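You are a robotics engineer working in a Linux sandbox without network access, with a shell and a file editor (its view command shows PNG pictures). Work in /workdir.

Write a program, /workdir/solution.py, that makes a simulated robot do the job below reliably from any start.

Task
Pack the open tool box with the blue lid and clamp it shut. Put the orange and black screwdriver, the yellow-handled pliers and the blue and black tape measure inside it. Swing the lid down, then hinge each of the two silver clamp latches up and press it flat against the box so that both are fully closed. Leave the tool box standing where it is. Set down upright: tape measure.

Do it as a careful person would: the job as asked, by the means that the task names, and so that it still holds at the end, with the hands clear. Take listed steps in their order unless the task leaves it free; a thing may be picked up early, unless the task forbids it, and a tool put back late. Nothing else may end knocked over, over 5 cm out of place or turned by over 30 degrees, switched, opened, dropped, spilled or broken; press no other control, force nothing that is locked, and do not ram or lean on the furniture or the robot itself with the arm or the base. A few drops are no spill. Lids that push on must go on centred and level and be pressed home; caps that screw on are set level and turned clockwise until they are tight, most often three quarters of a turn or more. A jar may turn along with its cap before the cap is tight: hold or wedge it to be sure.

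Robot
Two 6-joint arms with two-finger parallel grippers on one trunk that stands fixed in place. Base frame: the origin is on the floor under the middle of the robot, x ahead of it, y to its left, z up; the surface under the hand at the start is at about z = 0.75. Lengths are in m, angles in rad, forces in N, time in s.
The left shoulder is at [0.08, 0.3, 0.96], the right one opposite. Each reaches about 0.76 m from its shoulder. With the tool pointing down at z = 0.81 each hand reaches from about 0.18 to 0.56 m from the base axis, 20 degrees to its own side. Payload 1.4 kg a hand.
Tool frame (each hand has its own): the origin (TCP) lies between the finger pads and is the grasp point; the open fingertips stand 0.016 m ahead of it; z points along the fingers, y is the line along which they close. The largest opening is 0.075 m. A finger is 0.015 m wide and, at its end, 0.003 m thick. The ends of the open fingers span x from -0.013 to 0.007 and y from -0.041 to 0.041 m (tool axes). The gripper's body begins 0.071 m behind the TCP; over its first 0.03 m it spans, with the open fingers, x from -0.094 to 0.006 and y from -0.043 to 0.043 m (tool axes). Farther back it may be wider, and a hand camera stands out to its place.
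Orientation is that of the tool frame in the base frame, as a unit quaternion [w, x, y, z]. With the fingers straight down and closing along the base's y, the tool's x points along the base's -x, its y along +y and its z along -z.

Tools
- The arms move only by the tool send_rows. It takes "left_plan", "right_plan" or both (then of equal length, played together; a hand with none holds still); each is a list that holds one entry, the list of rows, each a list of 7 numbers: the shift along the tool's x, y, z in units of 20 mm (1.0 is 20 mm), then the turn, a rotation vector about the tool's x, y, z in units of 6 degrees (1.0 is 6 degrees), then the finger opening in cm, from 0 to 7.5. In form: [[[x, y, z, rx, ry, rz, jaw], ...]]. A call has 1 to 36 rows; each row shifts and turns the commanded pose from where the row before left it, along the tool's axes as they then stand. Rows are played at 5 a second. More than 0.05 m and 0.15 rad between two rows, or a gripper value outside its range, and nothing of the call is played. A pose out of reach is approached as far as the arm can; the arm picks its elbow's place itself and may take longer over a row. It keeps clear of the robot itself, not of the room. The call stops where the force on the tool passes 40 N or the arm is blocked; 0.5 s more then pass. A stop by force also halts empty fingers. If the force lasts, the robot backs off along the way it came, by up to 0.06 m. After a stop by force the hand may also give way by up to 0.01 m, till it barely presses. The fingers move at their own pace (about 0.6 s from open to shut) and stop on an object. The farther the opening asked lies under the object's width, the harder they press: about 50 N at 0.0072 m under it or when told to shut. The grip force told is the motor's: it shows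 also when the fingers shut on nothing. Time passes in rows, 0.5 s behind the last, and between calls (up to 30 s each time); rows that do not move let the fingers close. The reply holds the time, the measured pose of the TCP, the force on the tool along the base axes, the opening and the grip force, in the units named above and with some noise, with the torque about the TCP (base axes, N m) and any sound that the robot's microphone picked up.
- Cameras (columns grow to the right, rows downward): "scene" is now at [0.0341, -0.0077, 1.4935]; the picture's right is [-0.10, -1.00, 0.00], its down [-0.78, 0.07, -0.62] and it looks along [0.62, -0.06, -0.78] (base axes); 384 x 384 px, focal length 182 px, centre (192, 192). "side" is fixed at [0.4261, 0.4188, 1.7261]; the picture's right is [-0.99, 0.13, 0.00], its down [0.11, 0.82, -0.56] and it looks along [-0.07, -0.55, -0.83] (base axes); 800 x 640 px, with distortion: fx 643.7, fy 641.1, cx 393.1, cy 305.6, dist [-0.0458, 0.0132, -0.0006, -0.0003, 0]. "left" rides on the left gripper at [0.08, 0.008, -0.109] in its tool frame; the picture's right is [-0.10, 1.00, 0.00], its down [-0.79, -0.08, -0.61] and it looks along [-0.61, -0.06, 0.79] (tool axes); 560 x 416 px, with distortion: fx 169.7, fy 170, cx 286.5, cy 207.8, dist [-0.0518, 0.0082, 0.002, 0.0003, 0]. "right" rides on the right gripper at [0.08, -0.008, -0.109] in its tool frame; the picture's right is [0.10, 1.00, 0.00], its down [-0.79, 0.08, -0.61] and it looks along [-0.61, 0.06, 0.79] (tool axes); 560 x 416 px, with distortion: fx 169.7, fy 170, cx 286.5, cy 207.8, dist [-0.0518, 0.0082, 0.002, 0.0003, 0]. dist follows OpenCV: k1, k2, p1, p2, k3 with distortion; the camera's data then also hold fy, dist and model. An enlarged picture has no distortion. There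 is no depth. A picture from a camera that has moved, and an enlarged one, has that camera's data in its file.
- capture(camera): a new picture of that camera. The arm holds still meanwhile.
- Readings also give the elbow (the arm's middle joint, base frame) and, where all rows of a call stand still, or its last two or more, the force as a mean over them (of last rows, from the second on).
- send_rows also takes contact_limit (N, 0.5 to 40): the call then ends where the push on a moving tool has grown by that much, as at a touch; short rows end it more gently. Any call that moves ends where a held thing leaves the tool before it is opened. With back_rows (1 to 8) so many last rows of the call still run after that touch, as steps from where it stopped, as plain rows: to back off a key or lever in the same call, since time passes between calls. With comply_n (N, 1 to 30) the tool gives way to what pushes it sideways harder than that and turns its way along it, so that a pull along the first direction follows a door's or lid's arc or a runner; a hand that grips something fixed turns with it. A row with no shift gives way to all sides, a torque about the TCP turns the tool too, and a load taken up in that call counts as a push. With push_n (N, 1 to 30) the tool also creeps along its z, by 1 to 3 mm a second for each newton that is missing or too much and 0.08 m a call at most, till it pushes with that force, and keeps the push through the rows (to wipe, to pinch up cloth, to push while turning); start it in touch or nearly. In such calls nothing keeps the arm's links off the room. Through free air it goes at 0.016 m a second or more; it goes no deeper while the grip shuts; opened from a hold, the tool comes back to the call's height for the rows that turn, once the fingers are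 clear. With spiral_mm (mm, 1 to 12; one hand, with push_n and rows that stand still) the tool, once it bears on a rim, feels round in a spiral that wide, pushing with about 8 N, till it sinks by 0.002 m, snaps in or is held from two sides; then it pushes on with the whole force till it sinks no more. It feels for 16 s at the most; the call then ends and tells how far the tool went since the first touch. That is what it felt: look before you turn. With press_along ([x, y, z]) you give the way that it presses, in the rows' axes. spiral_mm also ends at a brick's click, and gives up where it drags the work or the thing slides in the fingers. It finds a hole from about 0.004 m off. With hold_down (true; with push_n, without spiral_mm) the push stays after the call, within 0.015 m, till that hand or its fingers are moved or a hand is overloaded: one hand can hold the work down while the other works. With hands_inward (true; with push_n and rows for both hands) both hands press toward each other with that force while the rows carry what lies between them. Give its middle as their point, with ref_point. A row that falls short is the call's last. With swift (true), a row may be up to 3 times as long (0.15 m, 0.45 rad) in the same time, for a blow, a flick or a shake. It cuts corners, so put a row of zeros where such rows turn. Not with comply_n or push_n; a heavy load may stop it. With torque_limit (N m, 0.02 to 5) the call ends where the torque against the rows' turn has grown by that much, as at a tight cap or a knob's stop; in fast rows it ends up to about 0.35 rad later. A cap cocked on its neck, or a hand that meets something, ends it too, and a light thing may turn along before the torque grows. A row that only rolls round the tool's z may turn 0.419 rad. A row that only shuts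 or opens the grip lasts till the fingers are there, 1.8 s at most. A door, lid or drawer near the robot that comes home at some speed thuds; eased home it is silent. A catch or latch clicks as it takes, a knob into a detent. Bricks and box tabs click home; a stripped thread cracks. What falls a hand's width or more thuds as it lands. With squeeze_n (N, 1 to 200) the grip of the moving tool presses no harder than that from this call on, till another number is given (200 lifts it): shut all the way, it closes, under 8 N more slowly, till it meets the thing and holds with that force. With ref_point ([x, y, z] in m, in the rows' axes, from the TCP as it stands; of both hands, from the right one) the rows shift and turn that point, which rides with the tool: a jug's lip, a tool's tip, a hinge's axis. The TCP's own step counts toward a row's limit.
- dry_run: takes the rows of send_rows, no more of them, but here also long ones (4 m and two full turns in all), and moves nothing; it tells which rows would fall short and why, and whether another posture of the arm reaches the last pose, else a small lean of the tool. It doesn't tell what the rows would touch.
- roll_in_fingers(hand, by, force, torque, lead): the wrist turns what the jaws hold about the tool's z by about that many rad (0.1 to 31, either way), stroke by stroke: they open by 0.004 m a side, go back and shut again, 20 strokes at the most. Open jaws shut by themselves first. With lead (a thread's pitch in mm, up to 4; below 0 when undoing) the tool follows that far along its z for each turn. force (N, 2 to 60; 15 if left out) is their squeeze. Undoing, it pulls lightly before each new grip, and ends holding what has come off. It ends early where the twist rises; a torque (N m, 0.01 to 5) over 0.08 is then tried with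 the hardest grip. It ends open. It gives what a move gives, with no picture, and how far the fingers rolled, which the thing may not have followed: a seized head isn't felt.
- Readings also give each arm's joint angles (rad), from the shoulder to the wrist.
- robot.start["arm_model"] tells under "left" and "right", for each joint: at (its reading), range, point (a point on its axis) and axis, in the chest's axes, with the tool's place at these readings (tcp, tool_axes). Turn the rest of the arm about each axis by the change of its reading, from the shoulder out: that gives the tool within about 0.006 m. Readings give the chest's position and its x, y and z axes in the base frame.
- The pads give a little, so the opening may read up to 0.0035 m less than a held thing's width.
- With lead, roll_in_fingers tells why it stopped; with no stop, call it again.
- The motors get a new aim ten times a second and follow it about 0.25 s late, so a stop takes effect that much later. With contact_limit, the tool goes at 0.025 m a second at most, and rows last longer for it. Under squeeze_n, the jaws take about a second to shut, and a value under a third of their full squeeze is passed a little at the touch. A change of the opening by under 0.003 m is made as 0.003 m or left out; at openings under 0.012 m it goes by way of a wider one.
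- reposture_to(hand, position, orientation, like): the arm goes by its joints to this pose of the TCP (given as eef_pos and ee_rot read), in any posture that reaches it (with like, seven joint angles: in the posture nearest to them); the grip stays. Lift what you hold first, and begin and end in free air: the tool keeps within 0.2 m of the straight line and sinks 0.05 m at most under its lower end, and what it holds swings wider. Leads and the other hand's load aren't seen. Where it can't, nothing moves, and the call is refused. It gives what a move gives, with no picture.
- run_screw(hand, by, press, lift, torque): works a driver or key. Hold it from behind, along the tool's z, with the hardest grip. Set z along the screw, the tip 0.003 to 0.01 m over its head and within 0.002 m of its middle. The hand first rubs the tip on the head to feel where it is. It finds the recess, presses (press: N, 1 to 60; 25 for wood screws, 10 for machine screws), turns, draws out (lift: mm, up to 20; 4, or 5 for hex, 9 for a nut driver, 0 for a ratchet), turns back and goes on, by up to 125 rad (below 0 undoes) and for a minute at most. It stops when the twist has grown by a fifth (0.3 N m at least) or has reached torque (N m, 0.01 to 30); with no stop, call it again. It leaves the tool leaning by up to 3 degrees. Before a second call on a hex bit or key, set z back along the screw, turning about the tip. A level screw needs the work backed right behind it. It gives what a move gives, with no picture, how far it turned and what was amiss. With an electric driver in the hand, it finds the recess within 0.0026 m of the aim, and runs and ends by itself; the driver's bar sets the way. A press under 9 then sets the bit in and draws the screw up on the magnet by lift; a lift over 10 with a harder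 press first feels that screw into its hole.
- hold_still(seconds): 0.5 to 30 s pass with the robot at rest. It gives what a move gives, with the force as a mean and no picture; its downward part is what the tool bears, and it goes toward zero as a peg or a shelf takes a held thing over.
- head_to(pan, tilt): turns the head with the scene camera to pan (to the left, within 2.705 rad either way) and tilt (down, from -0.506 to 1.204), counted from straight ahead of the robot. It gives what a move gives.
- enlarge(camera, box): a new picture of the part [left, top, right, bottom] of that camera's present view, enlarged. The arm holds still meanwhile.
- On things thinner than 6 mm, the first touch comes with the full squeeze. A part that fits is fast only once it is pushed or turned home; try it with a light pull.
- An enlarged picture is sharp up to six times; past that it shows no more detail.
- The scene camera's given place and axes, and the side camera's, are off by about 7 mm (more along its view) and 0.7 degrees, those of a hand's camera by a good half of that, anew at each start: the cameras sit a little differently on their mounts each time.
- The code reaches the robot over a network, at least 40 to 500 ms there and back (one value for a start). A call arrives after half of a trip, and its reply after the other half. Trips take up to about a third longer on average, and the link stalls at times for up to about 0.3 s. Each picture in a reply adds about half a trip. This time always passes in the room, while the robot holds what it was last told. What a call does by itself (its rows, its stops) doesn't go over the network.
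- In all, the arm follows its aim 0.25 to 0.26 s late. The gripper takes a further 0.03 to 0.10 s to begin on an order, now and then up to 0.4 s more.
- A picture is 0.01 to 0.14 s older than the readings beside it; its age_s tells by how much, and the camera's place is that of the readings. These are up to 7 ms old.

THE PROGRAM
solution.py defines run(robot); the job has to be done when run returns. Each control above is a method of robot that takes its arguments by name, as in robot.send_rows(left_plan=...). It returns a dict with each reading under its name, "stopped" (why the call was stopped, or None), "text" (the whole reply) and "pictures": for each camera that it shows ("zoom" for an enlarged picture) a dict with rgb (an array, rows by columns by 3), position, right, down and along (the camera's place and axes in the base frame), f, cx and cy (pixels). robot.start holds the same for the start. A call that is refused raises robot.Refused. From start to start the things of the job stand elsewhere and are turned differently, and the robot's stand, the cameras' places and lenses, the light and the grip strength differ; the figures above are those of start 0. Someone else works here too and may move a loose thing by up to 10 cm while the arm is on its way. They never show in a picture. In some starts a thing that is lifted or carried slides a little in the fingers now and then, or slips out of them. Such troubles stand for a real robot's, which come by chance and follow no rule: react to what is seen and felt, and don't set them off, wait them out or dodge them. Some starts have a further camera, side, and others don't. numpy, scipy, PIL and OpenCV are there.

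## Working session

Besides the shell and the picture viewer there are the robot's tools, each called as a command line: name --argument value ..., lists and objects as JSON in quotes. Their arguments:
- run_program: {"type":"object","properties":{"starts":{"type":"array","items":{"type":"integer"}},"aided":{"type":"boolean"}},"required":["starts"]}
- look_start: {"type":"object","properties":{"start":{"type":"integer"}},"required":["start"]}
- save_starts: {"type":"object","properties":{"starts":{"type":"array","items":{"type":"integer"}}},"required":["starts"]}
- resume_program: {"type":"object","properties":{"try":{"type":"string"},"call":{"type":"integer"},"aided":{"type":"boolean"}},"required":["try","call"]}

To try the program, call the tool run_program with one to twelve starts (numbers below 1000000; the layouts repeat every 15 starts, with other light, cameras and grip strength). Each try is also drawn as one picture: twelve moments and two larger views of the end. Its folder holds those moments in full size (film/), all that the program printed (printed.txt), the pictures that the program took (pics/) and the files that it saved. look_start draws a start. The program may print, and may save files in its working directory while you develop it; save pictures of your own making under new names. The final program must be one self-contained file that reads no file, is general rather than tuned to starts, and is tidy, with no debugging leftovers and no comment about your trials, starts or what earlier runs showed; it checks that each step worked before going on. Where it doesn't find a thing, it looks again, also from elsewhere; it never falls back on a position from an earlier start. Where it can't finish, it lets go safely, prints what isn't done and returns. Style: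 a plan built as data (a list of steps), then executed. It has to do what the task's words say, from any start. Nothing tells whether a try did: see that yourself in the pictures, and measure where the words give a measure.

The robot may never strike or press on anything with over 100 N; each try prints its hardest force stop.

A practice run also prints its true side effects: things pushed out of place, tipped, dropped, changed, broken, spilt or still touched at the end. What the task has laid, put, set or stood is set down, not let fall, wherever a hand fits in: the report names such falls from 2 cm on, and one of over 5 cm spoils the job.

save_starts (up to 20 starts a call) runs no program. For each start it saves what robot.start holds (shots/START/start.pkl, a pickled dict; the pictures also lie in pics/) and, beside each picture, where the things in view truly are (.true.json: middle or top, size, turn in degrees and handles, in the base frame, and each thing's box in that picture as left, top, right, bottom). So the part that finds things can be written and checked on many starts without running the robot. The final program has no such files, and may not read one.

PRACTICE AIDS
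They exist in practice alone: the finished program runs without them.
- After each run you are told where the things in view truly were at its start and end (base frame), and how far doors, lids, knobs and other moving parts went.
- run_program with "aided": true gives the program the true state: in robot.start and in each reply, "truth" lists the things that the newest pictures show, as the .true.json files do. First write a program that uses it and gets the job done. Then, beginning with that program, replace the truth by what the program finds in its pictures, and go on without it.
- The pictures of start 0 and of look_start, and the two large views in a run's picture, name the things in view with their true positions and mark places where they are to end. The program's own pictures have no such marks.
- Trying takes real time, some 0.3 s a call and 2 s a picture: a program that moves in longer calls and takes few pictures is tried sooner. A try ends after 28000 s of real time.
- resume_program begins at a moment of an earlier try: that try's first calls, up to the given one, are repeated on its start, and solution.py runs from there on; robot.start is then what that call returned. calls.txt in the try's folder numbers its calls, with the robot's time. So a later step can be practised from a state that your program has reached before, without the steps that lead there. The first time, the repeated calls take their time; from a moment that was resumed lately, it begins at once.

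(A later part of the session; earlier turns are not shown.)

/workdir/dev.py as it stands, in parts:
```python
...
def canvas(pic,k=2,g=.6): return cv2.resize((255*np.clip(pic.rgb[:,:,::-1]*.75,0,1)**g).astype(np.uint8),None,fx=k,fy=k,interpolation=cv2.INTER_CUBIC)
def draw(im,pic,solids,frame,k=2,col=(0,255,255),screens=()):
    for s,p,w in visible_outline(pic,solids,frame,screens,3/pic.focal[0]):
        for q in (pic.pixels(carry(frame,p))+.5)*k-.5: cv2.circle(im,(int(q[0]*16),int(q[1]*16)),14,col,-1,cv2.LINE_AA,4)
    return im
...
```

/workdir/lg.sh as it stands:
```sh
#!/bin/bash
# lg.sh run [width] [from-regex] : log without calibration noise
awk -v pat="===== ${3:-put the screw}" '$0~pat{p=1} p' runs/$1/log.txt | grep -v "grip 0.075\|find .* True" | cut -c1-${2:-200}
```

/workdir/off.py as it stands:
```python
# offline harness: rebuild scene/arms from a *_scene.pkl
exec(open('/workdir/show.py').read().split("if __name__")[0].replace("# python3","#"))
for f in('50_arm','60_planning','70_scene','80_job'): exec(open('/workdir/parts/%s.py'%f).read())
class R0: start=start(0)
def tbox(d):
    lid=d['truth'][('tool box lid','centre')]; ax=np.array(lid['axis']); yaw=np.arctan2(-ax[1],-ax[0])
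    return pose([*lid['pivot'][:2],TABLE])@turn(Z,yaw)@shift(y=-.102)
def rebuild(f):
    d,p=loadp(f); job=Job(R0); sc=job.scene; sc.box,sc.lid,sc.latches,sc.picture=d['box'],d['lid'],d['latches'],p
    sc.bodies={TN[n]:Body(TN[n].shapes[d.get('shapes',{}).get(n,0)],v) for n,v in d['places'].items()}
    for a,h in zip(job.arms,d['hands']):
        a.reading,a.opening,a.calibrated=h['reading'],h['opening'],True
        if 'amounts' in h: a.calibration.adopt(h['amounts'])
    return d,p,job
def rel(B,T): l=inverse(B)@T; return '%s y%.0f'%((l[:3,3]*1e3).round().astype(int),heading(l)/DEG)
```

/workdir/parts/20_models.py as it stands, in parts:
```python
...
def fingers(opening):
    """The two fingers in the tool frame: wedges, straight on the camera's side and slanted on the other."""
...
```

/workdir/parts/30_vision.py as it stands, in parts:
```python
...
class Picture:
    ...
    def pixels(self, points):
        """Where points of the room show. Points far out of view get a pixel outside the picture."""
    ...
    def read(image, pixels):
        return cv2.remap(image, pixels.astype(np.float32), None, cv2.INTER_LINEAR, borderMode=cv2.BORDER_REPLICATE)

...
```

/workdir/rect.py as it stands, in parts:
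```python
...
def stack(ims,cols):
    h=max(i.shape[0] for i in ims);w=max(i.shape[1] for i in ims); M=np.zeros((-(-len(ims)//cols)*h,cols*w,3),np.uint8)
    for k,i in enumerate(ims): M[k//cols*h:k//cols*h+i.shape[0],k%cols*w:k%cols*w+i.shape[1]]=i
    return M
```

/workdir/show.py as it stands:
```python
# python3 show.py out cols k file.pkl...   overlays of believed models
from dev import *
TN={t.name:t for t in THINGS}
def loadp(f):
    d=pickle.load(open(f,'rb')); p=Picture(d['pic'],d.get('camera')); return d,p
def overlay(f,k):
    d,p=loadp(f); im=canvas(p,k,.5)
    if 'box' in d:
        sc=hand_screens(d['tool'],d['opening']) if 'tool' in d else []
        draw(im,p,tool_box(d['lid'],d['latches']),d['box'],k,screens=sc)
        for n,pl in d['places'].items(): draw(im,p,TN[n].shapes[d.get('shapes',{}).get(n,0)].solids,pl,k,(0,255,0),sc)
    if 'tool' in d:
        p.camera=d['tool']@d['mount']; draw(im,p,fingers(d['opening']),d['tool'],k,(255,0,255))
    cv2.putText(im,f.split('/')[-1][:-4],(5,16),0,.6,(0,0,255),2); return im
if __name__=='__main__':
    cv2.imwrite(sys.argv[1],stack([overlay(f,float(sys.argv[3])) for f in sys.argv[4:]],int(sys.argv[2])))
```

run_program --starts '[5,11,13,14,21]' --aided true

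```text
start 5: the program ran to its end; ended at 673 s after 334 calls; force stops 0; side effects: none; picture: runs/025_start5/film.png
truly, at the start (base frame, m): cross screwdriver middle [0.318, -0.106, 0.765], turned -135.0 degrees; tool box top [0.622, -0.127, 0.754], turned -45.0 degrees; pliers middle [0.595, 0.182, 0.758], turned -135.0 degrees; tape measure middle [0.459, 0.036, 0.783], turned -135.0 degrees; tool box lid middle [0.742, -0.008, 0.965], turned to 105.0 degrees (shut 0.0, open 105.0); left tool box latch middle [0.448, -0.144, 0.832], turned to 90.0 degrees (shut 0.0, open 90.0); right tool box latch middle [0.606, -0.302, 0.832], turned to 90.0 degrees (shut 0.0, open 90.0); test lamp switch middle [0.499, -0.515, 0.779], turned to 7.0 degrees (shut -7.0, open 7.0); violet test lamp middle [0.531, -0.511, 0.792], turned 97.0 degrees; tool box middle [0.619, -0.13, 0.811], turned -45.0 degrees; violet test lamp cord middle [0.251, -0.58, 0.756]; tracker power switch middle [0.421, -0.633, 0.8], turned to -7.0 degrees (shut -7.0, open 7.0); log key middle [0.385, -0.668, 0.798], slid to -0.0 (shut 0.0, open 0.005)
truly, at the end (base frame, m): cross screwdriver middle [0.665, -0.096, 0.769], turned 125.0 degrees; tool box top [0.62, -0.127, 0.754], turned -46.0 degrees; pliers middle [0.629, -0.135, 0.762], turned 126.0 degrees; tape measure middle [0.512, -0.065, 0.787], turned -136.0 degrees; tool box lid middle [0.618, -0.129, 0.915], turned to -0.0 degrees (shut 0.0, open 105.0); left tool box latch middle [0.46, -0.127, 0.871], turned to 0.0 degrees (shut 0.0, open 90.0); right tool box latch middle [0.617, -0.287, 0.871], turned to 0.0 degrees (shut 0.0, open 90.0); test lamp switch middle [0.499, -0.515, 0.779], turned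 to 7.0 degrees (shut -7.0, open 7.0); violet test lamp cord middle [0.251, -0.58, 0.756]; tracker power switch middle [0.421, -0.633, 0.8], turned to -7.0 degrees (shut -7.0, open 7.0); violet test lamp middle [0.531, -0.511, 0.792], turned 97.0 degrees; log key middle [0.385, -0.668, 0.798], slid to -0.0 (shut 0.0, open 0.005); calibration key middle [0.35, -0.704, 0.798], slid to -0.0 (shut 0.0, open 0.005); record key middle [0.315, -0.739, 0.798], slid to -0.0 (shut 0.0, open 0.005); tool box middle [0.617, -0.13, 0.811], turned -46.0 degrees; violet test lamp plug middle [0.056, -0.707, 0.825], turned 135.0 degrees
truly, parts that move: tool box lid turns from 0 (shut) to 105 (open) degrees: 105 at the start, -0 to 105 on the way, -0 at the end; left tool box latch turns from 0 (shut) to 90 (open) degrees: 90 at the start, -0 to 90 on the way, 0 at the end; right tool box latch turns from 0 (shut) to 90 (open) degrees: 90 at the start, -0 to 90 on the way, 0 at the end; test lamp switch turns from -7 (shut) to 7 (open) degrees: 7 at the start, 7 to 7 on the way, 7 at the end; tracker power switch turns from -7 (shut) to 7 (open) degrees: -7 at the start, -7 to -7 on the way, -7 at the end; log key slides from 0 (shut) to 5 (open) mm: -0 at the start, -0 to -0 on the way, -0 at the end; record key slides from 0 (shut) to 5 (open) mm: -0 at the start, -0 to -0 on the way, -0 at the end; calibration key slides from 0 (shut) to 5 (open) mm: -0 at the start, -0 to -0 on the way, -0 at the end
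While trying to put the pliers in the box: the hand does not find the pliers in the place expected.
The tool box is packed and clamped shut.

start 11: the program ran to its end; ended at 534 s after 271 calls; force stops 0; side effects: pliers was dropped, not set down; pliers was let fall 23 cm into its place; picture: runs/025_start11/film.png
truly, at the start (base frame, m): cross screwdriver middle [0.283, -0.071, 0.765], turned -135.0 degrees; tool box top [0.587, -0.092, 0.754], turned -45.0 degrees; pliers middle [0.56, 0.217, 0.758], turned -135.0 degrees; tape measure middle [0.424, 0.071, 0.783], turned -135.0 degrees; tool box lid middle [0.706, 0.028, 0.965], turned to 105.0 degrees (shut 0.0, open 105.0); left tool box latch middle [0.412, -0.108, 0.832], turned to 90.0 degrees (shut 0.0, open 90.0); right tool box latch middle [0.571, -0.267, 0.832], turned to 90.0 degrees (shut 0.0, open 90.0); test lamp switch middle [0.464, -0.479, 0.779], turned to 7.0 degrees (shut -7.0, open 7.0); violet test lamp middle [0.495, -0.475, 0.792], turned 97.0 degrees; tool box middle [0.584, -0.095, 0.811], turned -45.0 degrees; tracker power switch middle [0.386, -0.598, 0.8], turned to -7.0 degrees (shut -7.0, open 7.0); violet test lamp cord middle [0.216, -0.544, 0.756]; calibration key middle [0.315, -0.668, 0.798], slid to -0.0 (shut 0.0, open 0.005)
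truly, at the end (base frame, m): cross screwdriver middle [0.672, -0.093, 0.769], turned 120.0 degrees; tool box top [0.589, -0.093, 0.754], turned -45.0 degrees; pliers middle [0.613, -0.102, 0.764], turned 151.0 degrees; tape measure middle [0.489, -0.027, 0.787], turned -136.0 degrees; tool box lid middle [0.587, -0.095, 0.915], turned to -0.0 degrees (shut 0.0, open 105.0); left tool box latch middle [0.429, -0.096, 0.871], turned to 0.0 degrees (shut 0.0, open 90.0); right tool box latch middle [0.589, -0.253, 0.871], turned to 0.0 degrees (shut 0.0, open 90.0); test lamp switch middle [0.464, -0.479, 0.779], turned to 7.0 degrees (shut -7.0, open 7.0); violet test lamp middle [0.495, -0.475, 0.792], turned 97.0 degrees; tracker power switch middle [0.386, -0.598, 0.8], turned to -7.0 degrees (shut -7.0, open 7.0); log key middle [0.35, -0.633, 0.798], slid to -0.0 (shut 0.0, open 0.005); violet test lamp cord middle [0.216, -0.544, 0.756]; calibration key middle [0.315, -0.668, 0.798], slid to -0.0 (shut 0.0, open 0.005); record key middle [0.279, -0.704, 0.798], slid to -0.0 (shut 0.0, open 0.005); tool box middle [0.586, -0.096, 0.811], turned -45.0 degrees; blue marker box middle [0.598, -0.697, 0.784], turned -147.0 degrees
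truly, parts that move: tool box lid turns from 0 (shut) to 105 (open) degrees: 105 at the start, -0 to 105 on the way, -0 at the end; left tool box latch turns from 0 (shut) to 90 (open) degrees: 90 at the start, -0 to 90 on the way, 0 at the end; right tool box latch turns from 0 (shut) to 90 (open) degrees: 90 at the start, -0 to 90 on the way, 0 at the end; test lamp switch turns from -7 (shut) to 7 (open) degrees: 7 at the start, 7 to 7 on the way, 7 at the end; tracker power switch turns from -7 (shut) to 7 (open) degrees: -7 at the start, -7 to -7 on the way, -7 at the end; calibration key slides from 0 (shut) to 5 (open) mm: -0 at the start, -0 to -0 on the way, -0 at the end; log key slides from 0 (shut) to 5 (open) mm: -0 at the start, -0 to -0 on the way, -0 at the end; record key slides from 0 (shut) to 5 (open) mm: -0 at the start, -0 to -0 on the way, -0 at the end
While trying to put the pliers in the box: the hand does not find the pliers in the place expected.
While trying to put the pliers in the box: the left arm stopped: stopped in row 30 (left hand): the held thing left the tool; the commanded pose is now the measured one.
The tool box is packed and clamped shut.

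start 13: the program ran to its end; ended at 756 s after 323 calls; force stops 0; side effects: none; picture: runs/025_start13/film.png
truly, at the start (base frame, m): cross screwdriver middle [0.283, -0.071, 0.765], turned -135.0 degrees; tool box top [0.587, -0.092, 0.754], turned -45.0 degrees; pliers middle [0.56, 0.217, 0.758], turned -135.0 degrees; tape measure middle [0.424, 0.071, 0.783], turned -135.0 degrees; tool box lid middle [0.706, 0.028, 0.965], turned to 105.0 degrees (shut 0.0, open 105.0); left tool box latch middle [0.412, -0.108, 0.832], turned to 90.0 degrees (shut 0.0, open 90.0); right tool box latch middle [0.571, -0.267, 0.832], turned to 90.0 degrees (shut 0.0, open 90.0); test lamp switch middle [0.464, -0.479, 0.779], turned to 7.0 degrees (shut -7.0, open 7.0); violet test lamp middle [0.495, -0.475, 0.792], turned 97.0 degrees; tool box middle [0.584, -0.095, 0.811], turned -45.0 degrees; tracker power switch middle [0.386, -0.598, 0.8], turned to -7.0 degrees (shut -7.0, open 7.0); violet test lamp cord middle [0.216, -0.544, 0.756]; log key middle [0.35, -0.633, 0.798], slid to -0.0 (shut 0.0, open 0.005)
truly, at the end (base frame, m): cross screwdriver middle [0.688, -0.098, 0.769], turned 130.0 degrees; tool box top [0.603, -0.106, 0.754], turned -44.0 degrees; pliers middle [0.601, -0.128, 0.762], turned 139.0 degrees; tape measure middle [0.52, 0.0, 0.787], turned 136.0 degrees; tool box lid middle [0.601, -0.108, 0.915], turned to -0.0 degrees (shut 0.0, open 105.0); left tool box latch middle [0.443, -0.11, 0.871], turned to 0.0 degrees (shut 0.0, open 90.0); right tool box latch middle [0.604, -0.266, 0.871], turned to 0.0 degrees (shut 0.0, open 90.0); test lamp switch middle [0.464, -0.479, 0.779], turned to 7.0 degrees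 (shut -7.0, open 7.0); violet test lamp middle [0.495, -0.475, 0.792], turned 97.0 degrees; tracker power switch middle [0.386, -0.598, 0.8], turned to -7.0 degrees (shut -7.0, open 7.0); log key middle [0.35, -0.633, 0.798], slid to -0.0 (shut 0.0, open 0.005); violet test lamp cord middle [0.216, -0.544, 0.756]; calibration key middle [0.315, -0.668, 0.798], slid to -0.0 (shut 0.0, open 0.005); record key middle [0.279, -0.704, 0.798], slid to -0.0 (shut 0.0, open 0.005); tool box middle [0.6, -0.109, 0.811], turned -44.0 degrees; blue marker box middle [0.598, -0.697, 0.784], turned -147.0 degrees
truly, parts that move: tool box lid turns from 0 (shut) to 105 (open) degrees: 105 at the start, -0 to 105 on the way, -0 at the end; left tool box latch turns from 0 (shut) to 90 (open) degrees: 90 at the start, -0 to 90 on the way, 0 at the end; right tool box latch turns from 0 (shut) to 90 (open) degrees: 90 at the start, -0 to 90 on the way, 0 at the end; test lamp switch turns from -7 (shut) to 7 (open) degrees: 7 at the start, 7 to 7 on the way, 7 at the end; tracker power switch turns from -7 (shut) to 7 (open) degrees: -7 at the start, -7 to -7 on the way, -7 at the end; log key slides from 0 (shut) to 5 (open) mm: -0 at the start, -0 to -0 on the way, -0 at the end; mailer box lid turns from 0 (shut) to 125 (open) degrees: -0 at the start, -0 to -0 on the way, -0 at the end; calibration key slides from 0 (shut) to 5 (open) mm: -0 at the start, -0 to -0 on the way, -0 at the end
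While trying to put the pliers in the box: the hand does not find the pliers in the place expected.
While trying to put the pliers in the box: the left arm stopped: stopped in row 7 (left hand): the held thing left the tool; the commanded pose is now the measured one.
While trying to put the tape measure in the box: the left arm stopped: stopped in row 6 (left hand): the held thing left the tool; the commanded pose is now the measured one.
The tool box is packed and clamped shut.

start 14: the program ran to its end; ended at 695 s after 326 calls; force stops 0; side effects: none; picture: runs/025_start14/film.png
truly, at the start (base frame, m): cross screwdriver middle [0.318, -0.035, 0.765], turned -135.0 degrees; tool box top [0.622, -0.057, 0.754], turned -45.0 degrees; pliers middle [0.595, 0.252, 0.758], turned -135.0 degrees; tape measure middle [0.459, 0.107, 0.783], turned -135.0 degrees; tool box lid middle [0.742, 0.063, 0.965], turned to 105.0 degrees (shut 0.0, open 105.0); left tool box latch middle [0.448, -0.073, 0.832], turned to 90.0 degrees (shut 0.0, open 90.0); right tool box latch middle [0.606, -0.231, 0.832], turned to 90.0 degrees (shut 0.0, open 90.0); test lamp switch middle [0.499, -0.444, 0.779], turned to 7.0 degrees (shut -7.0, open 7.0); violet test lamp middle [0.531, -0.44, 0.792], turned 97.0 degrees; tracker power switch middle [0.421, -0.562, 0.8], turned to -7.0 degrees (shut -7.0, open 7.0); violet test lamp cord middle [0.251, -0.509, 0.756]; log key middle [0.385, -0.598, 0.798], slid to -0.0 (shut 0.0, open 0.005); tool box middle [0.619, -0.06, 0.811], turned -45.0 degrees; calibration key middle [0.35, -0.633, 0.798], slid to -0.0 (shut 0.0, open 0.005); record key middle [0.315, -0.668, 0.798], slid to -0.0 (shut 0.0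, open 0.005); blue marker box middle [0.633, -0.661, 0.784], turned -147.0 degrees
truly, at the end (base frame, m): cross screwdriver middle [0.673, -0.033, 0.769], turned 143.0 degrees; tool box top [0.621, -0.057, 0.754], turned -46.0 degrees; pliers middle [0.64, -0.067, 0.762], turned 128.0 degrees; tape measure middle [0.519, 0.014, 0.787], turned 135.0 degrees; tool box lid middle [0.619, -0.059, 0.915], turned to -0.0 degrees (shut 0.0, open 105.0); left tool box latch middle [0.461, -0.057, 0.871], turned to 0.0 degrees (shut 0.0, open 90.0); right tool box latch middle [0.618, -0.217, 0.871], turned to 0.0 degrees (shut 0.0, open 90.0); tracker power switch middle [0.421, -0.562, 0.8], turned to -7.0 degrees (shut -7.0, open 7.0); test lamp switch middle [0.499, -0.444, 0.779], turned to 7.0 degrees (shut -7.0, open 7.0); violet test lamp cord middle [0.251, -0.509, 0.756]; log key middle [0.385, -0.598, 0.798], slid to -0.0 (shut 0.0, open 0.005); violet test lamp middle [0.531, -0.44, 0.792], turned 97.0 degrees; calibration key middle [0.35, -0.633, 0.798], slid to -0.0 (shut 0.0, open 0.005); record key middle [0.315, -0.668, 0.798], slid to -0.0 (shut 0.0, open 0.005); violet test lamp plug middle [0.056, -0.636, 0.825], turned 135.0 degrees; marker tracker cord middle [0.195, -0.697, 0.762]
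truly, parts that move: tool box lid turns from 0 (shut) to 105 (open) degrees: 105 at the start, -0 to 105 on the way, -0 at the end; left tool box latch turns from 0 (shut) to 90 (open) degrees: 90 at the start, -0 to 90 on the way, 0 at the end; right tool box latch turns from 0 (shut) to 90 (open) degrees: 90 at the start, -0 to 90 on the way, 0 at the end; test lamp switch turns from -7 (shut) to 7 (open) degrees: 7 at the start, 7 to 7 on the way, 7 at the end; tracker power switch turns from -7 (shut) to 7 (open) degrees: -7 at the start, -7 to -7 on the way, -7 at the end; log key slides from 0 (shut) to 5 (open) mm: -0 at the start, -0 to -0 on the way, -0 at the end; calibration key slides from 0 (shut) to 5 (open) mm: -0 at the start, -0 to -0 on the way, -0 at the end; record key slides from 0 (shut) to 5 (open) mm: -0 at the start, -0 to -0 on the way, -0 at the end
While trying to put the tape measure in the box: the left arm stopped: stopped in row 5 (left hand): the held thing left the tool; the commanded pose is now the measured one.
The tool box is packed and clamped shut.

start 21: the program ran to its end; ended at 681 s after 355 calls; force stops 0; side effects: none; picture: runs/025_start21/film.png
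truly, at the start (base frame, m): cross screwdriver middle [0.212, -0.141, 0.765], turned -135.0 degrees; tool box top [0.516, -0.163, 0.754], turned -45.0 degrees; pliers middle [0.489, 0.146, 0.758], turned -135.0 degrees; tape measure middle [0.353, 0.001, 0.783], turned -135.0 degrees; tool box lid middle [0.636, -0.043, 0.965], turned to 105.0 degrees (shut 0.0, open 105.0); left tool box latch middle [0.341, -0.179, 0.832], turned to 90.0 degrees (shut 0.0, open 90.0); right tool box latch middle [0.5, -0.337, 0.832], turned to 90.0 degrees (shut 0.0, open 90.0); tool box middle [0.513, -0.166, 0.811], turned -45.0 degrees; violet test lamp middle [0.425, -0.546, 0.792], turned 97.0 degrees; test lamp switch middle [0.393, -0.55, 0.779], turned to 7.0 degrees (shut -7.0, open 7.0); tracker power switch middle [0.315, -0.668, 0.8], turned to -7.0 degrees (shut -7.0, open 7.0); violet test lamp cord middle [0.145, -0.615, 0.756]
truly, at the end (base frame, m): cross screwdriver middle [0.621, -0.145, 0.769], turned 134.0 degrees; tool box top [0.537, -0.152, 0.754], turned -41.0 degrees; pliers middle [0.548, -0.176, 0.762], turned 148.0 degrees; tape measure middle [0.43, -0.073, 0.787], turned 151.0 degrees; tool box lid middle [0.535, -0.154, 0.915], turned to -0.0 degrees (shut 0.0, open 105.0); left tool box latch middle [0.378, -0.164, 0.871], turned to 0.0 degrees (shut 0.0, open 90.0); right tool box latch middle [0.546, -0.312, 0.871], turned to 0.0 degrees (shut 0.0, open 90.0); test lamp switch middle [0.393, -0.55, 0.779], turned to 7.0 degrees (shut -7.0, open 7.0); violet test lamp middle [0.425, -0.546, 0.792], turned 97.0 degrees; tracker power switch middle [0.315, -0.668, 0.8], turned to -7.0 degrees (shut -7.0, open 7.0); tool box middle [0.534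, -0.155, 0.811], turned -41.0 degrees; log key middle [0.279, -0.704, 0.798], slid to -0.0 (shut 0.0, open 0.005); violet test lamp cord middle [0.145, -0.615, 0.756]; calibration key middle [0.244, -0.739, 0.798], slid to -0.0 (shut 0.0, open 0.005)
truly, parts that move: tool box lid turns from 0 (shut) to 105 (open) degrees: 105 at the start, -0 to 105 on the way, -0 at the end; left tool box latch turns from 0 (shut) to 90 (open) degrees: 90 at the start, -0 to 90 on the way, 0 at the end; right tool box latch turns from 0 (shut) to 90 (open) degrees: 90 at the start, -0 to 90 on the way, 0 at the end; test lamp switch turns from -7 (shut) to 7 (open) degrees: 7 at the start, 7 to 7 on the way, 7 at the end; tracker power switch turns from -7 (shut) to 7 (open) degrees: -7 at the start, -7 to -7 on the way, -7 at the end; calibration key slides from 0 (shut) to 5 (open) mm: -0 at the start, -0 to -0 on the way, -0 at the end; mailer box lid turns from 0 (shut) to 125 (open) degrees: -0 at the start, -0 to -0 on the way, -0 at the end; log key slides from 0 (shut) to 5 (open) mm: -0 at the start, -0 to -0 on the way, -0 at the end
While trying to put the tape measure in the box: the hand does not find the tape measure in the place expected.
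The tool box is packed and clamped shut.
```

```bash
cd /workdir; ./lg.sh 025_start11 190 "put the pliers" | grep -v "follow True" | head -26; echo; ./lg.sh 025_start13 190 "put the pliers" | grep -B5 -A5 "left the tool;.*one$" | grep -v "follow True\|>>"; echo;  ./lg.sh 025_start14 190 "put the pliers" | grep -B5 -A5 "left the tool;.*one$" | grep -v "follow True\|>>"
```

```text
[82 200s] ===== put the pliers in the box
[82 200s] PLAN pliers grip 1 left rating 1.33 z [-0.08  0.12 -0.99] y [-0.01 -0.99 -0.12] rest [-255 -223    0] y122
[84 226s] 028_sight.pkl left sup 0.97 n 33 err [ 1.1 -1.5  1.4] [ 0. -0.  0.] 
>> While trying to put the pliers in the box: the hand does not find the pliers in the place expected.
[87 235s] 029_scene.pkl box [ 0.584 -0.082] -45.1 lid 105 latches 90.0 90.0 
      TRUE box [ 0.587 -0.092] -45 | 105.0 | 90.0 | 90.0 | cros [56 53 19] y169 t0 | plie [-186  251    8] y-151 t1 | tape [-231    0   33] y-90 t1
[87 235s] ===== put the pliers in the box
[87 235s] PLAN pliers grip 0 left rating 1.08 z [-0.7  -0.03 -0.71] y [ 0.   -1.    0.04] rest [3 3 6] y160
[89 246s] 030_sight.pkl left sup 0.85 n 46 err [ 1.4 -0.9  0.5] [0.  0.1 0.2] 
[92 250s] 031_sight.pkl left sup 0.90 n 29 err [ 1.4 -1.1  0.4] [0.  0.1 0.1] 
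[105 263s]   lowered mm [ 0.8 -0.5 -1.2] deg [-0.6 -0.3 -0.6] aim-read [ -4.   2. -15.] F [-5.2  1.4  4.5] fz [0, 1, 1, 2, 0, 2, 2, 2, 5, 5, 4]
[106 267s]   grip 0 12 -> 0.0458
[107 268s]   grip 0 200 -> 0.0451
[109 270s] 032_sight.pkl left sup 0.77 n 30 err [ 1.  -2.  -0.1] [0.1 0.1 0.1] INHAND off [-10.  -8.   0.] tilt 4 vs 5 yaw 160 vs 155
[110 278s] TEXT stopped in row 30 (left hand): the held thing left the tool; the commanded pose is now the measured one
>> While trying to put the pliers in the box: the left arm stopped: stopped in row 30 (left hand): the held thing left the tool; the commanded pose is now the measured one.
[111 280s]   grip 0 200 -> 0.0000
[115 290s] 033_scene.pkl box [ 0.584 -0.082] -45.0 lid 105 latches 90.0 90.0 
      TRUE box [ 0.588 -0.092] -45 | 105.0 | 90.0 | 90.0 | cros [58 58 19] y165 t22 | plie [23 10 14] y-164 t169 | tape [-231   -1   33] y-90 t1
[115 290s] ===== put the tape measure in the box
[115 290s] PLAN tape measure grip 0 right rating 1.13 z [-0.24  0.33 -0.91] y [-0.   -0.94 -0.34] rest [-120  -29    4] y-92
[117 304s] 034_sight.pkl right sup 0.80 n 70 err [-0.8  1.  -1.5] [-0.1 -0.   0. ] 
[120 306s] 035_sight.pkl right sup 0.79 n 71 err [-0.7  0.4 -1.2] [-0.   0.   0.1] 
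[130 320s]   grip 0 12 -> 0.0406
[131 321s]   grip 0 200 -> 0.0317
[133 323s] 036_sight.pkl right sup 0.53 n 60 err [-1.2 -0.7 -1.4] [-0.1 -0.   0. ] INHAND off [-1. -1. -7.] tilt 20 vs 20 yaw -139 vs -139

[95 298s] 032_sight.pkl left sup 0.57 n 37 err [-1.7 -1.9 -0.1] [ 0.1 -0.   0.2] 
[106 314s]   lowered mm [2.2 1.1 0.3] deg [ 0.6 -0.6  0.2] aim-read [ -5.   0. -12.] F [-6.3 -0.9  8.9] fz [4, 3, 0, 2, 2, 3, 1, 4, 8, 12, 9]
[107 318s]   grip 0 12 -> 0.0480
[108 319s]   grip 0 200 -> 0.0476
[109 322s] TEXT stopped in row 7 (left hand): the held thing left the tool; the commanded pose is now the measured one
[110 324s]   grip 0 200 -> 0.0000
[114 333s] 033_scene.pkl box [ 0.593 -0.085] -45.4 lid 105 latches 90.0 90.0 
      TRUE box [ 0.587 -0.092] -45 | 105.0 | 90.0 | 90.0 | cros [55 65 19] y175 t22 | plie [-296  244    8] y-115 t1 | tape [-231    0   33] y-90 t1
[114 333s] ===== put the pliers in the box
--
[150 407s] PLAN tape measure grip 0 left rating 1.06 z [-0.31  0.33 -0.89] y [-0.   -0.94 -0.34] rest [-133   -1    4] y-178
[152 417s] 040_sight.pkl left sup 0.77 n 95 err [0.3 0.3 0.7] [-0.1 -0.1  0.1] 
[155 422s] 041_sight.pkl left sup 0.78 n 81 err [1.4 0.3 1.1] [-0.1 -0.1 -0. ] 
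[162 435s] TEXT stopped in row 6 (left hand): the held thing left the tool; the commanded pose is now the measured one
[163 437s]   grip 0 200 -> 0.0318
[168 443s]   lowered mm [ 4.8 -3.1  0.2] deg [-0.9 -1.2  0.2] aim-read [ -4.   3. -18.] F [-2.2  2.  11.4] fz [4, 5, 11, 16, 11]
[169 445s]   grip 0.0498 200 -> 0.0498
[173 455s] 042_scene.pkl box [ 0.594 -0.085] -45.4 lid 105 latches 90.0 90.0 

[160 394s] 041_sight.pkl left sup 0.80 n 75 err [-1.   0.8  0.1] [ 0.  -0.1  0.1] 
[167 407s]   grip 0 12 -> 0.0406
[168 408s]   grip 0 200 -> 0.0316
[170 410s] 042_sight.pkl left sup 0.83 n 52 err [-1.7 -0.7 -1.5] [ 0.1 -0.1 -0.1] INHAND off [  2.   0. -10.] tilt 16 vs 16 yaw -138 vs -137
[171 413s] TEXT stopped in row 5 (left hand): the held thing left the tool; the commanded pose is now the measured one
[172 415s]   grip 0 200 -> 0.0000
[176 424s] 043_scene.pkl box [ 0.638 -0.06 ] -44.5 lid 105 latches 90.0 90.0 
      TRUE box [ 0.622 -0.057] -45 | 105.0 | 90.0 | 90.0 | cros [20 55 19] y-171 t22 | plie [21  8 12] y173 t1 | tape [-271   -5   33] y-95 t1
[176 424s] ===== put the tape measure in the box
```

```bash
cd /workdir; for s in 13 21; do ./lg.sh 025_start$s 170 "swing" | sed '/hinge the left/,$d' | cut -d' ' -f2- | sed 's/  */ /g'; done
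```

```text
532s] ===== swing the lid down
532s] SWEEP left rating 1.48 z [ 0.92 0.01 -0.4 ] [ 0.84 0.31 -0.44] x [-0.38 0.92 -0.09]
539s] at [-249. 166. 297.] aim-read [5. 2. 3.] [ 0. -0. 0.] F [-5. -5. -3.] box [ 0.603 -0.106] -44 | 105.0 | 90.0
539s] 049_sight.pkl left sup 1.00 n 96 err [ 4.7 -3.1 0.3] [-0.2 -0.1 -0. ] 
539s] 050_sight.pkl left sup 1.00 n 96 err [ 4.7 -3.1 0.2] [-0.2 -0. -0. ] 
542s] at [-245. 170. 298.] aim-read [-1. -1. 2.] [0. 0. 0.] F [5. 4. 2.] box [ 0.603 -0.106] -44 | 105.0 | 90.0
543s] at [-245. 170. 297.] aim-read [-0. -2. 5.] [0. 0. 0.] F [2. 3. 1.] box [ 0.603 -0.106] -44 | 105.0 | 90.0
545s] at [-244. 168. 299.] aim-read [-0. -2. 5.] [0. 0. 0.] F [-0. 0. -2.] box [ 0.603 -0.106] -44 | 105.0 | 90.0
547s] at [-205. 165. 282.] aim-read [6. 1. 2.] [-0. -0. 0.] F [-3. -3. -1.] box [ 0.603 -0.106] -44 | 105.0 | 90.0
548s] at [-199. 169. 280.] aim-read [6. 0. 2.] [-0. -0. -0.] F [-7. -5. -1.] box [ 0.603 -0.106] -44 | 105.0 | 90.0
552s] at [-185. 86. 290.] aim-read [ 0. -8. 1.] [-0. 0. -1.] F [4. 2. 1.] box [ 0.603 -0.106] -44 | 77.6 | 90.0 
553s] at [-188. 77. 290.] aim-read [-2. -6. -0.] [-0. 0. -1.] F [4. 2. 1.] box [ 0.603 -0.106] -44 | 74.5 | 90.0 
556s] at [-189. 4. 250.] aim-read [ 5. 3. 14.] [ 1. -2. 0.] F [2. 0. 0.] box [ 0.603 -0.106] -44 | 39.5 | 90.0 
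558s] at [-189. 6. 251.] aim-read [ 9. 9. 24.] [ 2. -5. 1.] F [ 2. -0. 1.] box [ 0.603 -0.106] -44 | 39.5 | 90.0 
559s] at [-187. 10. 254.] aim-read [11. 11. 30.] [ 2. -6. 2.] F [ 1. -2. 1.] box [ 0.604 -0.106] -44 | 41.5 | 90.0 
562s] at [-178. -33. 218.] aim-read [ 7. 5. 16.] [ 1. -3. 1.] F [-1. -0. 1.] box [ 0.604 -0.106] -44 | 22.7 | 90.0 
563s] at [-178. -34. 214.] aim-read [ 5. 5. 14.] [ 1. -3. 1.] F [ 0. -0. 1.] box [ 0.604 -0.106] -44 | 21.6 | 90.0 
565s] at [-179. -35. 214.] aim-read [ 3. 4. 12.] [ 0. -2. 1.] F [ 2. 0. -1.] box [ 0.604 -0.106] -44 | 21.4 | 90.0 
567s] at [-180. -54. 170.] aim-read [ 5. 4. 13.] [ 1. -3. 2.] F [ 1. 0. -1.] box [ 0.604 -0.106] -44 | 5.0 | 90.0 |
571s] TEXT heard: thud
571s] at [-212. -63. 177.] aim-read [-0. -1. 5.] [-0. -1. 0.] F [ 5. -1. -2.] box [ 0.604 -0.106] -44 | -0.0 | 90.0 
573s] at [-248. -78. 202.] aim-read [-2. 1. 1.] [-0. 0. 0.] F [ 6. -1. -3.] box [ 0.604 -0.106] -44 | -0.0 | 90.0 
582s] 051_scene.pkl box [ 0.61 -0.1 ] -44.5 lid 0 latches 90.0 90.0 
 TRUE box [ 0.604 -0.106] -44 | -0.0 | 90.0 | 90.0 | cros [55 64 19] y174 t22 | plie [ 12 -17 12] y-177 t1 | tape [-134 18 37] y-180 t1
424s] ===== swing the lid down
424s] SWEEP left rating 1.48 z [ 0.92 0.01 -0.4 ] [ 0.84 0.31 -0.44] x [-0.38 0.92 -0.09]
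431s] at [-248. 166. 297.] aim-read [3. 2. 3.] [-0. -0. 0.] F [-1. -0. 1.] box [ 0.517 -0.163] -45 | 105.0 | 90.0
431s] 048_sight.pkl left sup 1.00 n 95 err [ 4.3 -3. 0.6] [ 0. -0. -0.] 
431s] 049_sight.pkl left sup 1.00 n 95 err [ 4.3 -3. 0.6] [ 0. -0. -0.] 
432s] at [-244. 169. 297.] aim-read [-2. 0. 4.] [ 0. -0. 0.] F [3. 2. 0.] box [ 0.517 -0.163] -45 | 105.0 | 90.0
433s] at [-244. 168. 299.] aim-read [-2. 1. 4.] [-0. -0. 0.] F [-1. -0. -1.] box [ 0.517 -0.163] -45 | 105.0 | 90.0
435s] at [-203. 167. 280.] aim-read [3. 2. 3.] [ 0. -1. 0.] F [-6. -2. -1.] box [ 0.517 -0.163] -45 | 105.0 | 90.0
436s] at [-199. 169. 281.] aim-read [4. 1. 2.] [ 0. -0. -0.] F [-5. -2. -2.] box [ 0.517 -0.163] -45 | 105.0 | 90.0
439s] at [-185. 83. 292.] aim-read [-2. -4. -0.] [-0. 0. -1.] F [4. 1. 3.] box [ 0.517 -0.163] -45 | 76.8 | 90.0 
440s] at [-187. 79. 292.] aim-read [-4. -5. -3.] [-1. 1. -1.] F [4. 3. 1.] box [ 0.517 -0.163] -45 | 75.2 | 90.0 
441s] at [-188. 77. 290.] aim-read [-6. -5. -5.] [-1. 2. -1.] F [5. 1. 1.] box [ 0.517 -0.163] -45 | 74.3 | 90.0 
444s] at [-191. 5. 256.] aim-read [2. 3. 4.] [ 1. -1. 1.] F [ 2. -1. 2.] box [ 0.517 -0.163] -45 | 39.8 | 90.0 
445s] at [-190. 7. 255.] aim-read [ 7. 8. 11.] [ 1. -3. 2.] F [-1. -1. 1.] box [ 0.517 -0.163] -45 | 39.7 | 90.0 
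446s] at [-189. 9. 255.] aim-read [11. 12. 17.] [ 1. -4. 3.] F [-5. -1. -0.] box [ 0.518 -0.163] -45 | 40.0 | 90.0 
449s] at [-184. -36. 200.] aim-read [ 9. 8. 21.] [ 1. -5. 3.] F [-3. -1. 0.] box [ 0.519 -0.163] -45 | 14.7 | 90.0 
450s] at [-184. -36. 202.] aim-read [13. 9. 29.] [-0. -7. 3.] F [-2. -1. 1.] box [ 0.519 -0.163] -45 | 15.0 | 90.0 
451s] at [-182. -34. 205.] aim-read [14. 7. 35.] [-1. -7. 3.] F [-3. -2. -4.] box [ 0.521 -0.164] -45 | 15.8 | 90.0 
453s] at [-177. -49. 172.] aim-read [10. 3. 25.] [-1. -6. 2.] F [-7. 0. 0.] box [ 0.526 -0.167] -45 | 2.7 | 90.0 |
454s] at [-177. -50. 172.] aim-read [ 8. -1. 22.] [-2. -5. 1.] F [-3. 1. -1.] box [ 0.526 -0.167] -45 | 2.7 | 90.0 |
455s] at [-177. -51. 172.] aim-read [ 7. -3. 19.] [-3. -4. 0.] F [ 2. -1. -2.] box [ 0.526 -0.167] -45 | 2.7 | 90.0 |
458s] at [-205. -69. 185.] aim-read [-2. 0. 5.] [-1. -1. 0.] F [ 3. -1. -1.] box [ 0.526 -0.167] -45 | -0.0 | 90.0 
460s] at [-242. -84. 207.] aim-read [-4. 2. 3.] [-0. 0. 0.] F [ 4. -2. -2.] box [ 0.526 -0.167] -45 | -0.0 | 90.0 
468s] 050_scene.pkl box [ 0.528 -0.165] -44.8 lid 0 latches 90.0 90.0 
 TRUE box [ 0.526 -0.167] -45 | -0.0 | 90.0 | 90.0 | cros [57 60 19] y175 t0 | plie [ 23 -10 12] y-170 t1 | tape [-133 -11 37] y-168 t1
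```

```bash
cd /workdir && export OMP_NUM_THREADS=1 OPENBLAS_NUM_THREADS=1; cat > t8.py <<'E'
exec(open('off.py').read())
ims=[]
for f in ['runs/025_start11/031_sight.pkl','runs/025_start11/032_sight.pkl','runs/024_start0/045_sight.pkl','runs/024_start0/033_sight.pkl']:
    d,p=loadp(f); k=3; im=canvas(p,k,.6)
    if d['load']: draw(im,p,TN[d['load'][0]].shapes[d['load'][1]].solids,d['tool']@d['load'][2],k,(0,255,0))
    draw(im,p,fingers(d['opening']),d['tool'],k,(255,0,255))
    c=(p.pixels(d['tool'][:3,3])*k).astype(int); ims.append(im[c[1]-250:c[1]+250,c[0]-350:c[0]+350])
cv2.imwrite('v/a.png',stack(ims,2))
E
python3 t8.py; ./lg.sh 025_start13 170 "put the tape" | sed '/swing the/,$d' | sed -n '9,60p' | grep -v "follow True" | cut -d' ' -f2- | sed 's/  */ /g'
```

```text
437s] grip 0 200 -> 0.0318
443s] lowered mm [ 4.8 -3.1 0.2] deg [-0.9 -1.2 0.2] aim-read [ -4. 3. -18.] F [-2.2 2. 11.4] fz [4, 5, 11, 16, 11]
445s] grip 0.0498 200 -> 0.0498
455s] 042_scene.pkl box [ 0.594 -0.085] -45.4 lid 105 latches 90.0 90.0 
 TRUE box [ 0.587 -0.092] -45 | 105.0 | 90.0 | 90.0 | cros [55 65 19] y175 t22 | plie [ 13 -17 12] y-177 t1 | tape [-222 2 33] y-96 t1
455s] ===== put the tape measure in the box
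455s] PLAN tape measure grip 0 left rating 0.48 z [-0.4 0.31 -0.86] y [-0. -0.94 -0.34] rest [-119 17 4] y-179
471s] 043_sight.pkl left sup 0.64 n 90 err [ 0.1 -1.4 0.4] [ 0.1 -0.2 -0.2] 
476s] 044_sight.pkl left sup 0.72 n 78 err [ 0.1 -1.4 0.1] [ 0.2 -0.2 -0.2] 
493s] grip 0 12 -> 0.0386
494s] grip 0 200 -> 0.0316
497s] 045_sight.pkl left sup 0.59 n 73 err [-1.7 -0.6 0.4] [0.1 0.1 0.2] INHAND off [ 3. -19. -2.] tilt 17 vs 17 yaw -162 vs -161
503s] 046_sight.pkl left sup 0.11 n 101 err [0. 0. 0.] [0. 0. 0.] INHAND off [19. -0. -8.] tilt 4 vs 2 yaw 136 vs 137
509s] 047_sight.pkl left sup 0.05 n 93 err [0. 0. 0.] [0. 0. 0.] INHAND off [20. -1. -9.] tilt 2 vs 0 yaw 136 vs 137
519s] lowered mm [ 4. -2.3 7.1] deg [-0.8 -1. 0.4] aim-read [ 3. -3. 4.] F [-0.7 -0.2 -1.1] fz [-2, -1, -2, -2, 0, 1, -1]
521s] grip 0.051000000000000004 200 -> 0.0508
532s] 048_scene.pkl box [ 0.61 -0.099] -44.7 lid 105 latches 90.0 90.0 
 TRUE box [ 0.603 -0.106] -44 | 105.0 | 90.0 | 90.0 | cros [55 66 19] y174 t22 | plie [ 13 -16 12] y-177 t1 | tape [-133 18 37] y-180 t1
```

View /workdir/v/a.png

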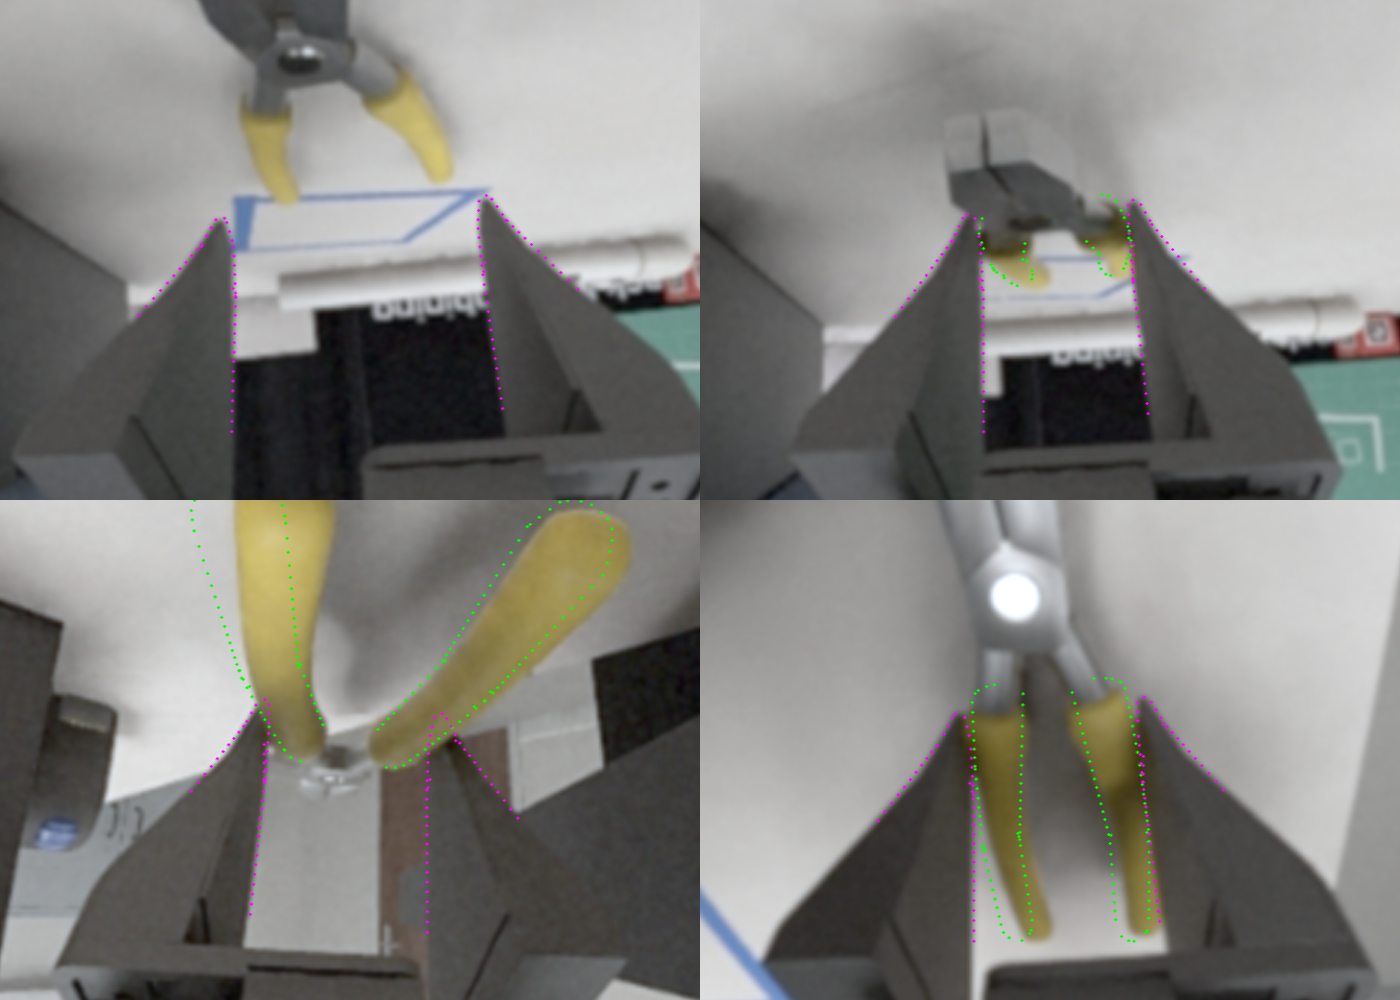

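```bash
cd /workdir; ./lg.sh 025_start21 150 "hinge the left" | cut -d' ' -f2- | sed 's/  */ /g' | sed 's/| cros.*//' | grep -v "grip 0 \(8\|14\|20\) "; for r in runs/02[245]*; do grep -A4 "does not find" $r/log.txt | grep TRUE | sed -E 's/.*90.0 \| 90.0 \|//' | sed "s|^|$r|"; done; grep -h -A8 "PLAN pliers grip 0" runs/02[245]*/log.txt | grep "grip 0 200" | awk '{print $7}' | tr '\n' ' '
```

```text
468s] ===== hinge the left latch up
468s] SWEEP right rating 1.56 z [-0. 0.64 -0.77] [-0. 0.71 -0.71] x [ 0. -0.71 -0.71]
474s] 051_sight.pkl right sup 0.76 n 142 err [ 0.3 -1.4 -0.9] [-0.1 -0. -0.1] 
477s] 052_sight.pkl right sup 0.64 n 134 err [ 0.3 -1.3 -1.2] [-0.1 -0.1 -0.1] 
486s] grip 0 6 -> 0.0401
496s] grip 0.064 200 -> 0.0641
505s] 053_scene.pkl box [ 0.529 -0.165] -44.8 lid 0 latches 0.0 90.0 
 TRUE box [ 0.526 -0.167] -45 | -0.0 | 22.3 | 90.0 
505s] ===== press the left latch flat
505s] SWEEP right rating 1.06 z [ 0. 0.86 -0.52] [ 0. 0.81 -0.59] x [-1. -0. 0.]
511s] 054_sight.pkl right sup 0.69 n 101 err [ 1.7 0.8 -2.3] [-0.2 -0. -0. ] 
512s] 055_sight.pkl right sup 0.72 n 92 err [ 1.2 1.4 -2.2] [-0.2 -0. 0. ] 
524s] TEXT heard: click
534s] 056_scene.pkl box [ 0.528 -0.165] -44.7 lid 0 latches 0.0 90.0 
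 TRUE box [ 0.526 -0.167] -45 | -0.0 | 0.0 | 90.0 
534s] ===== hinge the right latch up
534s] SWEEP right rating 1.71 z [ 0. 0.65 -0.76] [ 0. 0.71 -0.71] x [-0. -0.71 -0.71]
540s] 057_sight.pkl right sup 0.79 n 141 err [ 1.1 -0. -1.2] [-0. -0.1 -0. ] 
543s] 058_sight.pkl right sup 0.77 n 132 err [ 0.8 -0. -1.1] [-0.1 -0.1 -0. ] 
549s] grip 0 6 -> 0.0401
558s] grip 0.064 200 -> 0.0641
566s] 059_scene.pkl box [ 0.528 -0.165] -44.6 lid 0 latches 0.0 27.5 
 TRUE box [ 0.526 -0.167] -45 | -0.0 | 0.0 | 26.8 
566s] ===== press the right latch flat
566s] SWEEP right rating 2.23 z [ 0. 0.87 -0.5 ] [ 0. 0.82 -0.57] x [-1. -0. 0.]
572s] 060_sight.pkl right sup 0.65 n 103 err [ 1.9 2.4 -0.5] [-0. -0. -0.] 
575s] 061_sight.pkl right sup 0.69 n 99 err [ 2.3 1.3 -0.7] [-0.1 0. -0.1] 
599s] grip 0 26 -> 0.0000
600s] grip 0 33 -> 0.0000
602s] grip 0 40 -> 0.0000
604s] grip 0 50 -> 0.0000
614s] 062_scene.pkl box [ 0.54 -0.15] -40.8 lid 0 latches 0.0 40.0 
 TRUE box [ 0.537 -0.152] -41 | -0.0 | 0.0 | 40.1 
614s] ===== hinge the right latch up
614s] SWEEP right rating 1.71 z [ 0. 0.64 -0.77] [ 0. 0.71 -0.71] x [-0. -0.71 -0.71]
621s] 063_sight.pkl right sup 0.73 n 142 err [ 0.5 -0.7 -0.8] [-0. 0. -0.] 
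623s] 064_sight.pkl right sup 0.78 n 153 err [ 0.8 -0.2 -0.7] [-0.2 -0. -0. ] 
632s] grip 0 6 -> 0.0401
640s] grip 0.064 200 -> 0.0641
648s] 065_scene.pkl box [ 0.54 -0.15] -40.9 lid 0 latches 0.0 17.5 
 TRUE box [ 0.537 -0.152] -41 | -0.0 | 0.0 | 17.2 
648s] ===== press the right latch flat
648s] SWEEP right rating 2.22 z [ 0. 0.87 -0.5 ] [ 0. 0.82 -0.57] x [-1. -0. 0.]
655s] 066_sight.pkl right sup 0.62 n 103 err [ 1.6 0.9 -1. ] [ 0. 0. -0.1] 
656s] 067_sight.pkl right sup 0.63 n 106 err [ 1.6 2. -0.5] [ 0. 0. -0.1] 
669s] TEXT heard: click
680s] 068_scene.pkl box [ 0.54 -0.15] -40.9 lid 0 latches 0.0 0.0 
 TRUE box [ 0.537 -0.152] -41 | -0.0 | 0.0 | 0.0 
The tool box is packed and clamped shut.
680s] END box [ 0.537 -0.152] -41 | -0.0 | 0.0 | 0.0 
runs/022_start10 cros [56 53 19] y170 t22 | plie [-266 -285    8] y160 t1 | tape [-231    0   33] y-90 t1
runs/022_start12 cros [-7 47 19] y177 t0 | plie [-192 -182    8] y165 t1 | tape [-231    0   33] y-90 t1
runs/022_start6 cros [71 53 19] y167 t22 | plie [-225 -145    8] y134 t1 | tape [-231    1   33] y-90 t1
runs/022_start6 cros [71 53 19] y167 t22 | plie [-225 -145    8] y134 t1 | tape [-231    1   33] y-90 t1
runs/024_start0 cros [-317 -192   15] y-104 t65 | plie [-238  199    8] y-90 t1 | tape [-231    0   33] y-90 t1
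runs/024_start4 cros [-213 -286   15] y-91 t0 | plie [-238  200    8] y-90 t1 | tape [-231    0   33] y-90 t1
runs/024_start6 cros [51 41 19] y178 t0 | plie [-200  224    8] y-127 t1 | tape [-231    1   33] y-90 t1
runs/025_start11 cros [56 53 19] y169 t0 | plie [-186  251    8] y-151 t1 | tape [-231    0   33] y-90 t1
runs/025_start13 cros [55 65 19] y175 t22 | plie [-301  256    8] y-111 t1 | tape [-231    0   33] y-90 t1
runs/025_start21 cros [58 60 19] y175 t0 | plie [ 24 -11  12] y-170 t1 | tape [-231   -1   33] y-90 t1
runs/025_start5 cros [ 9 55 19] y171 t0 | plie [-187  241    8] y-162 t1 | tape [-231    0   33] y-90 t1
0.0475 0.0479 0.0483 0.0471 0.0448 0.0484 0.0484 0.0480 0.0483 0.0456 0.0465 0.0467 0.0480 0.0486 0.0451 0.0476 0.0476 0.0469 0.0482 0.0464 0.0475 
```

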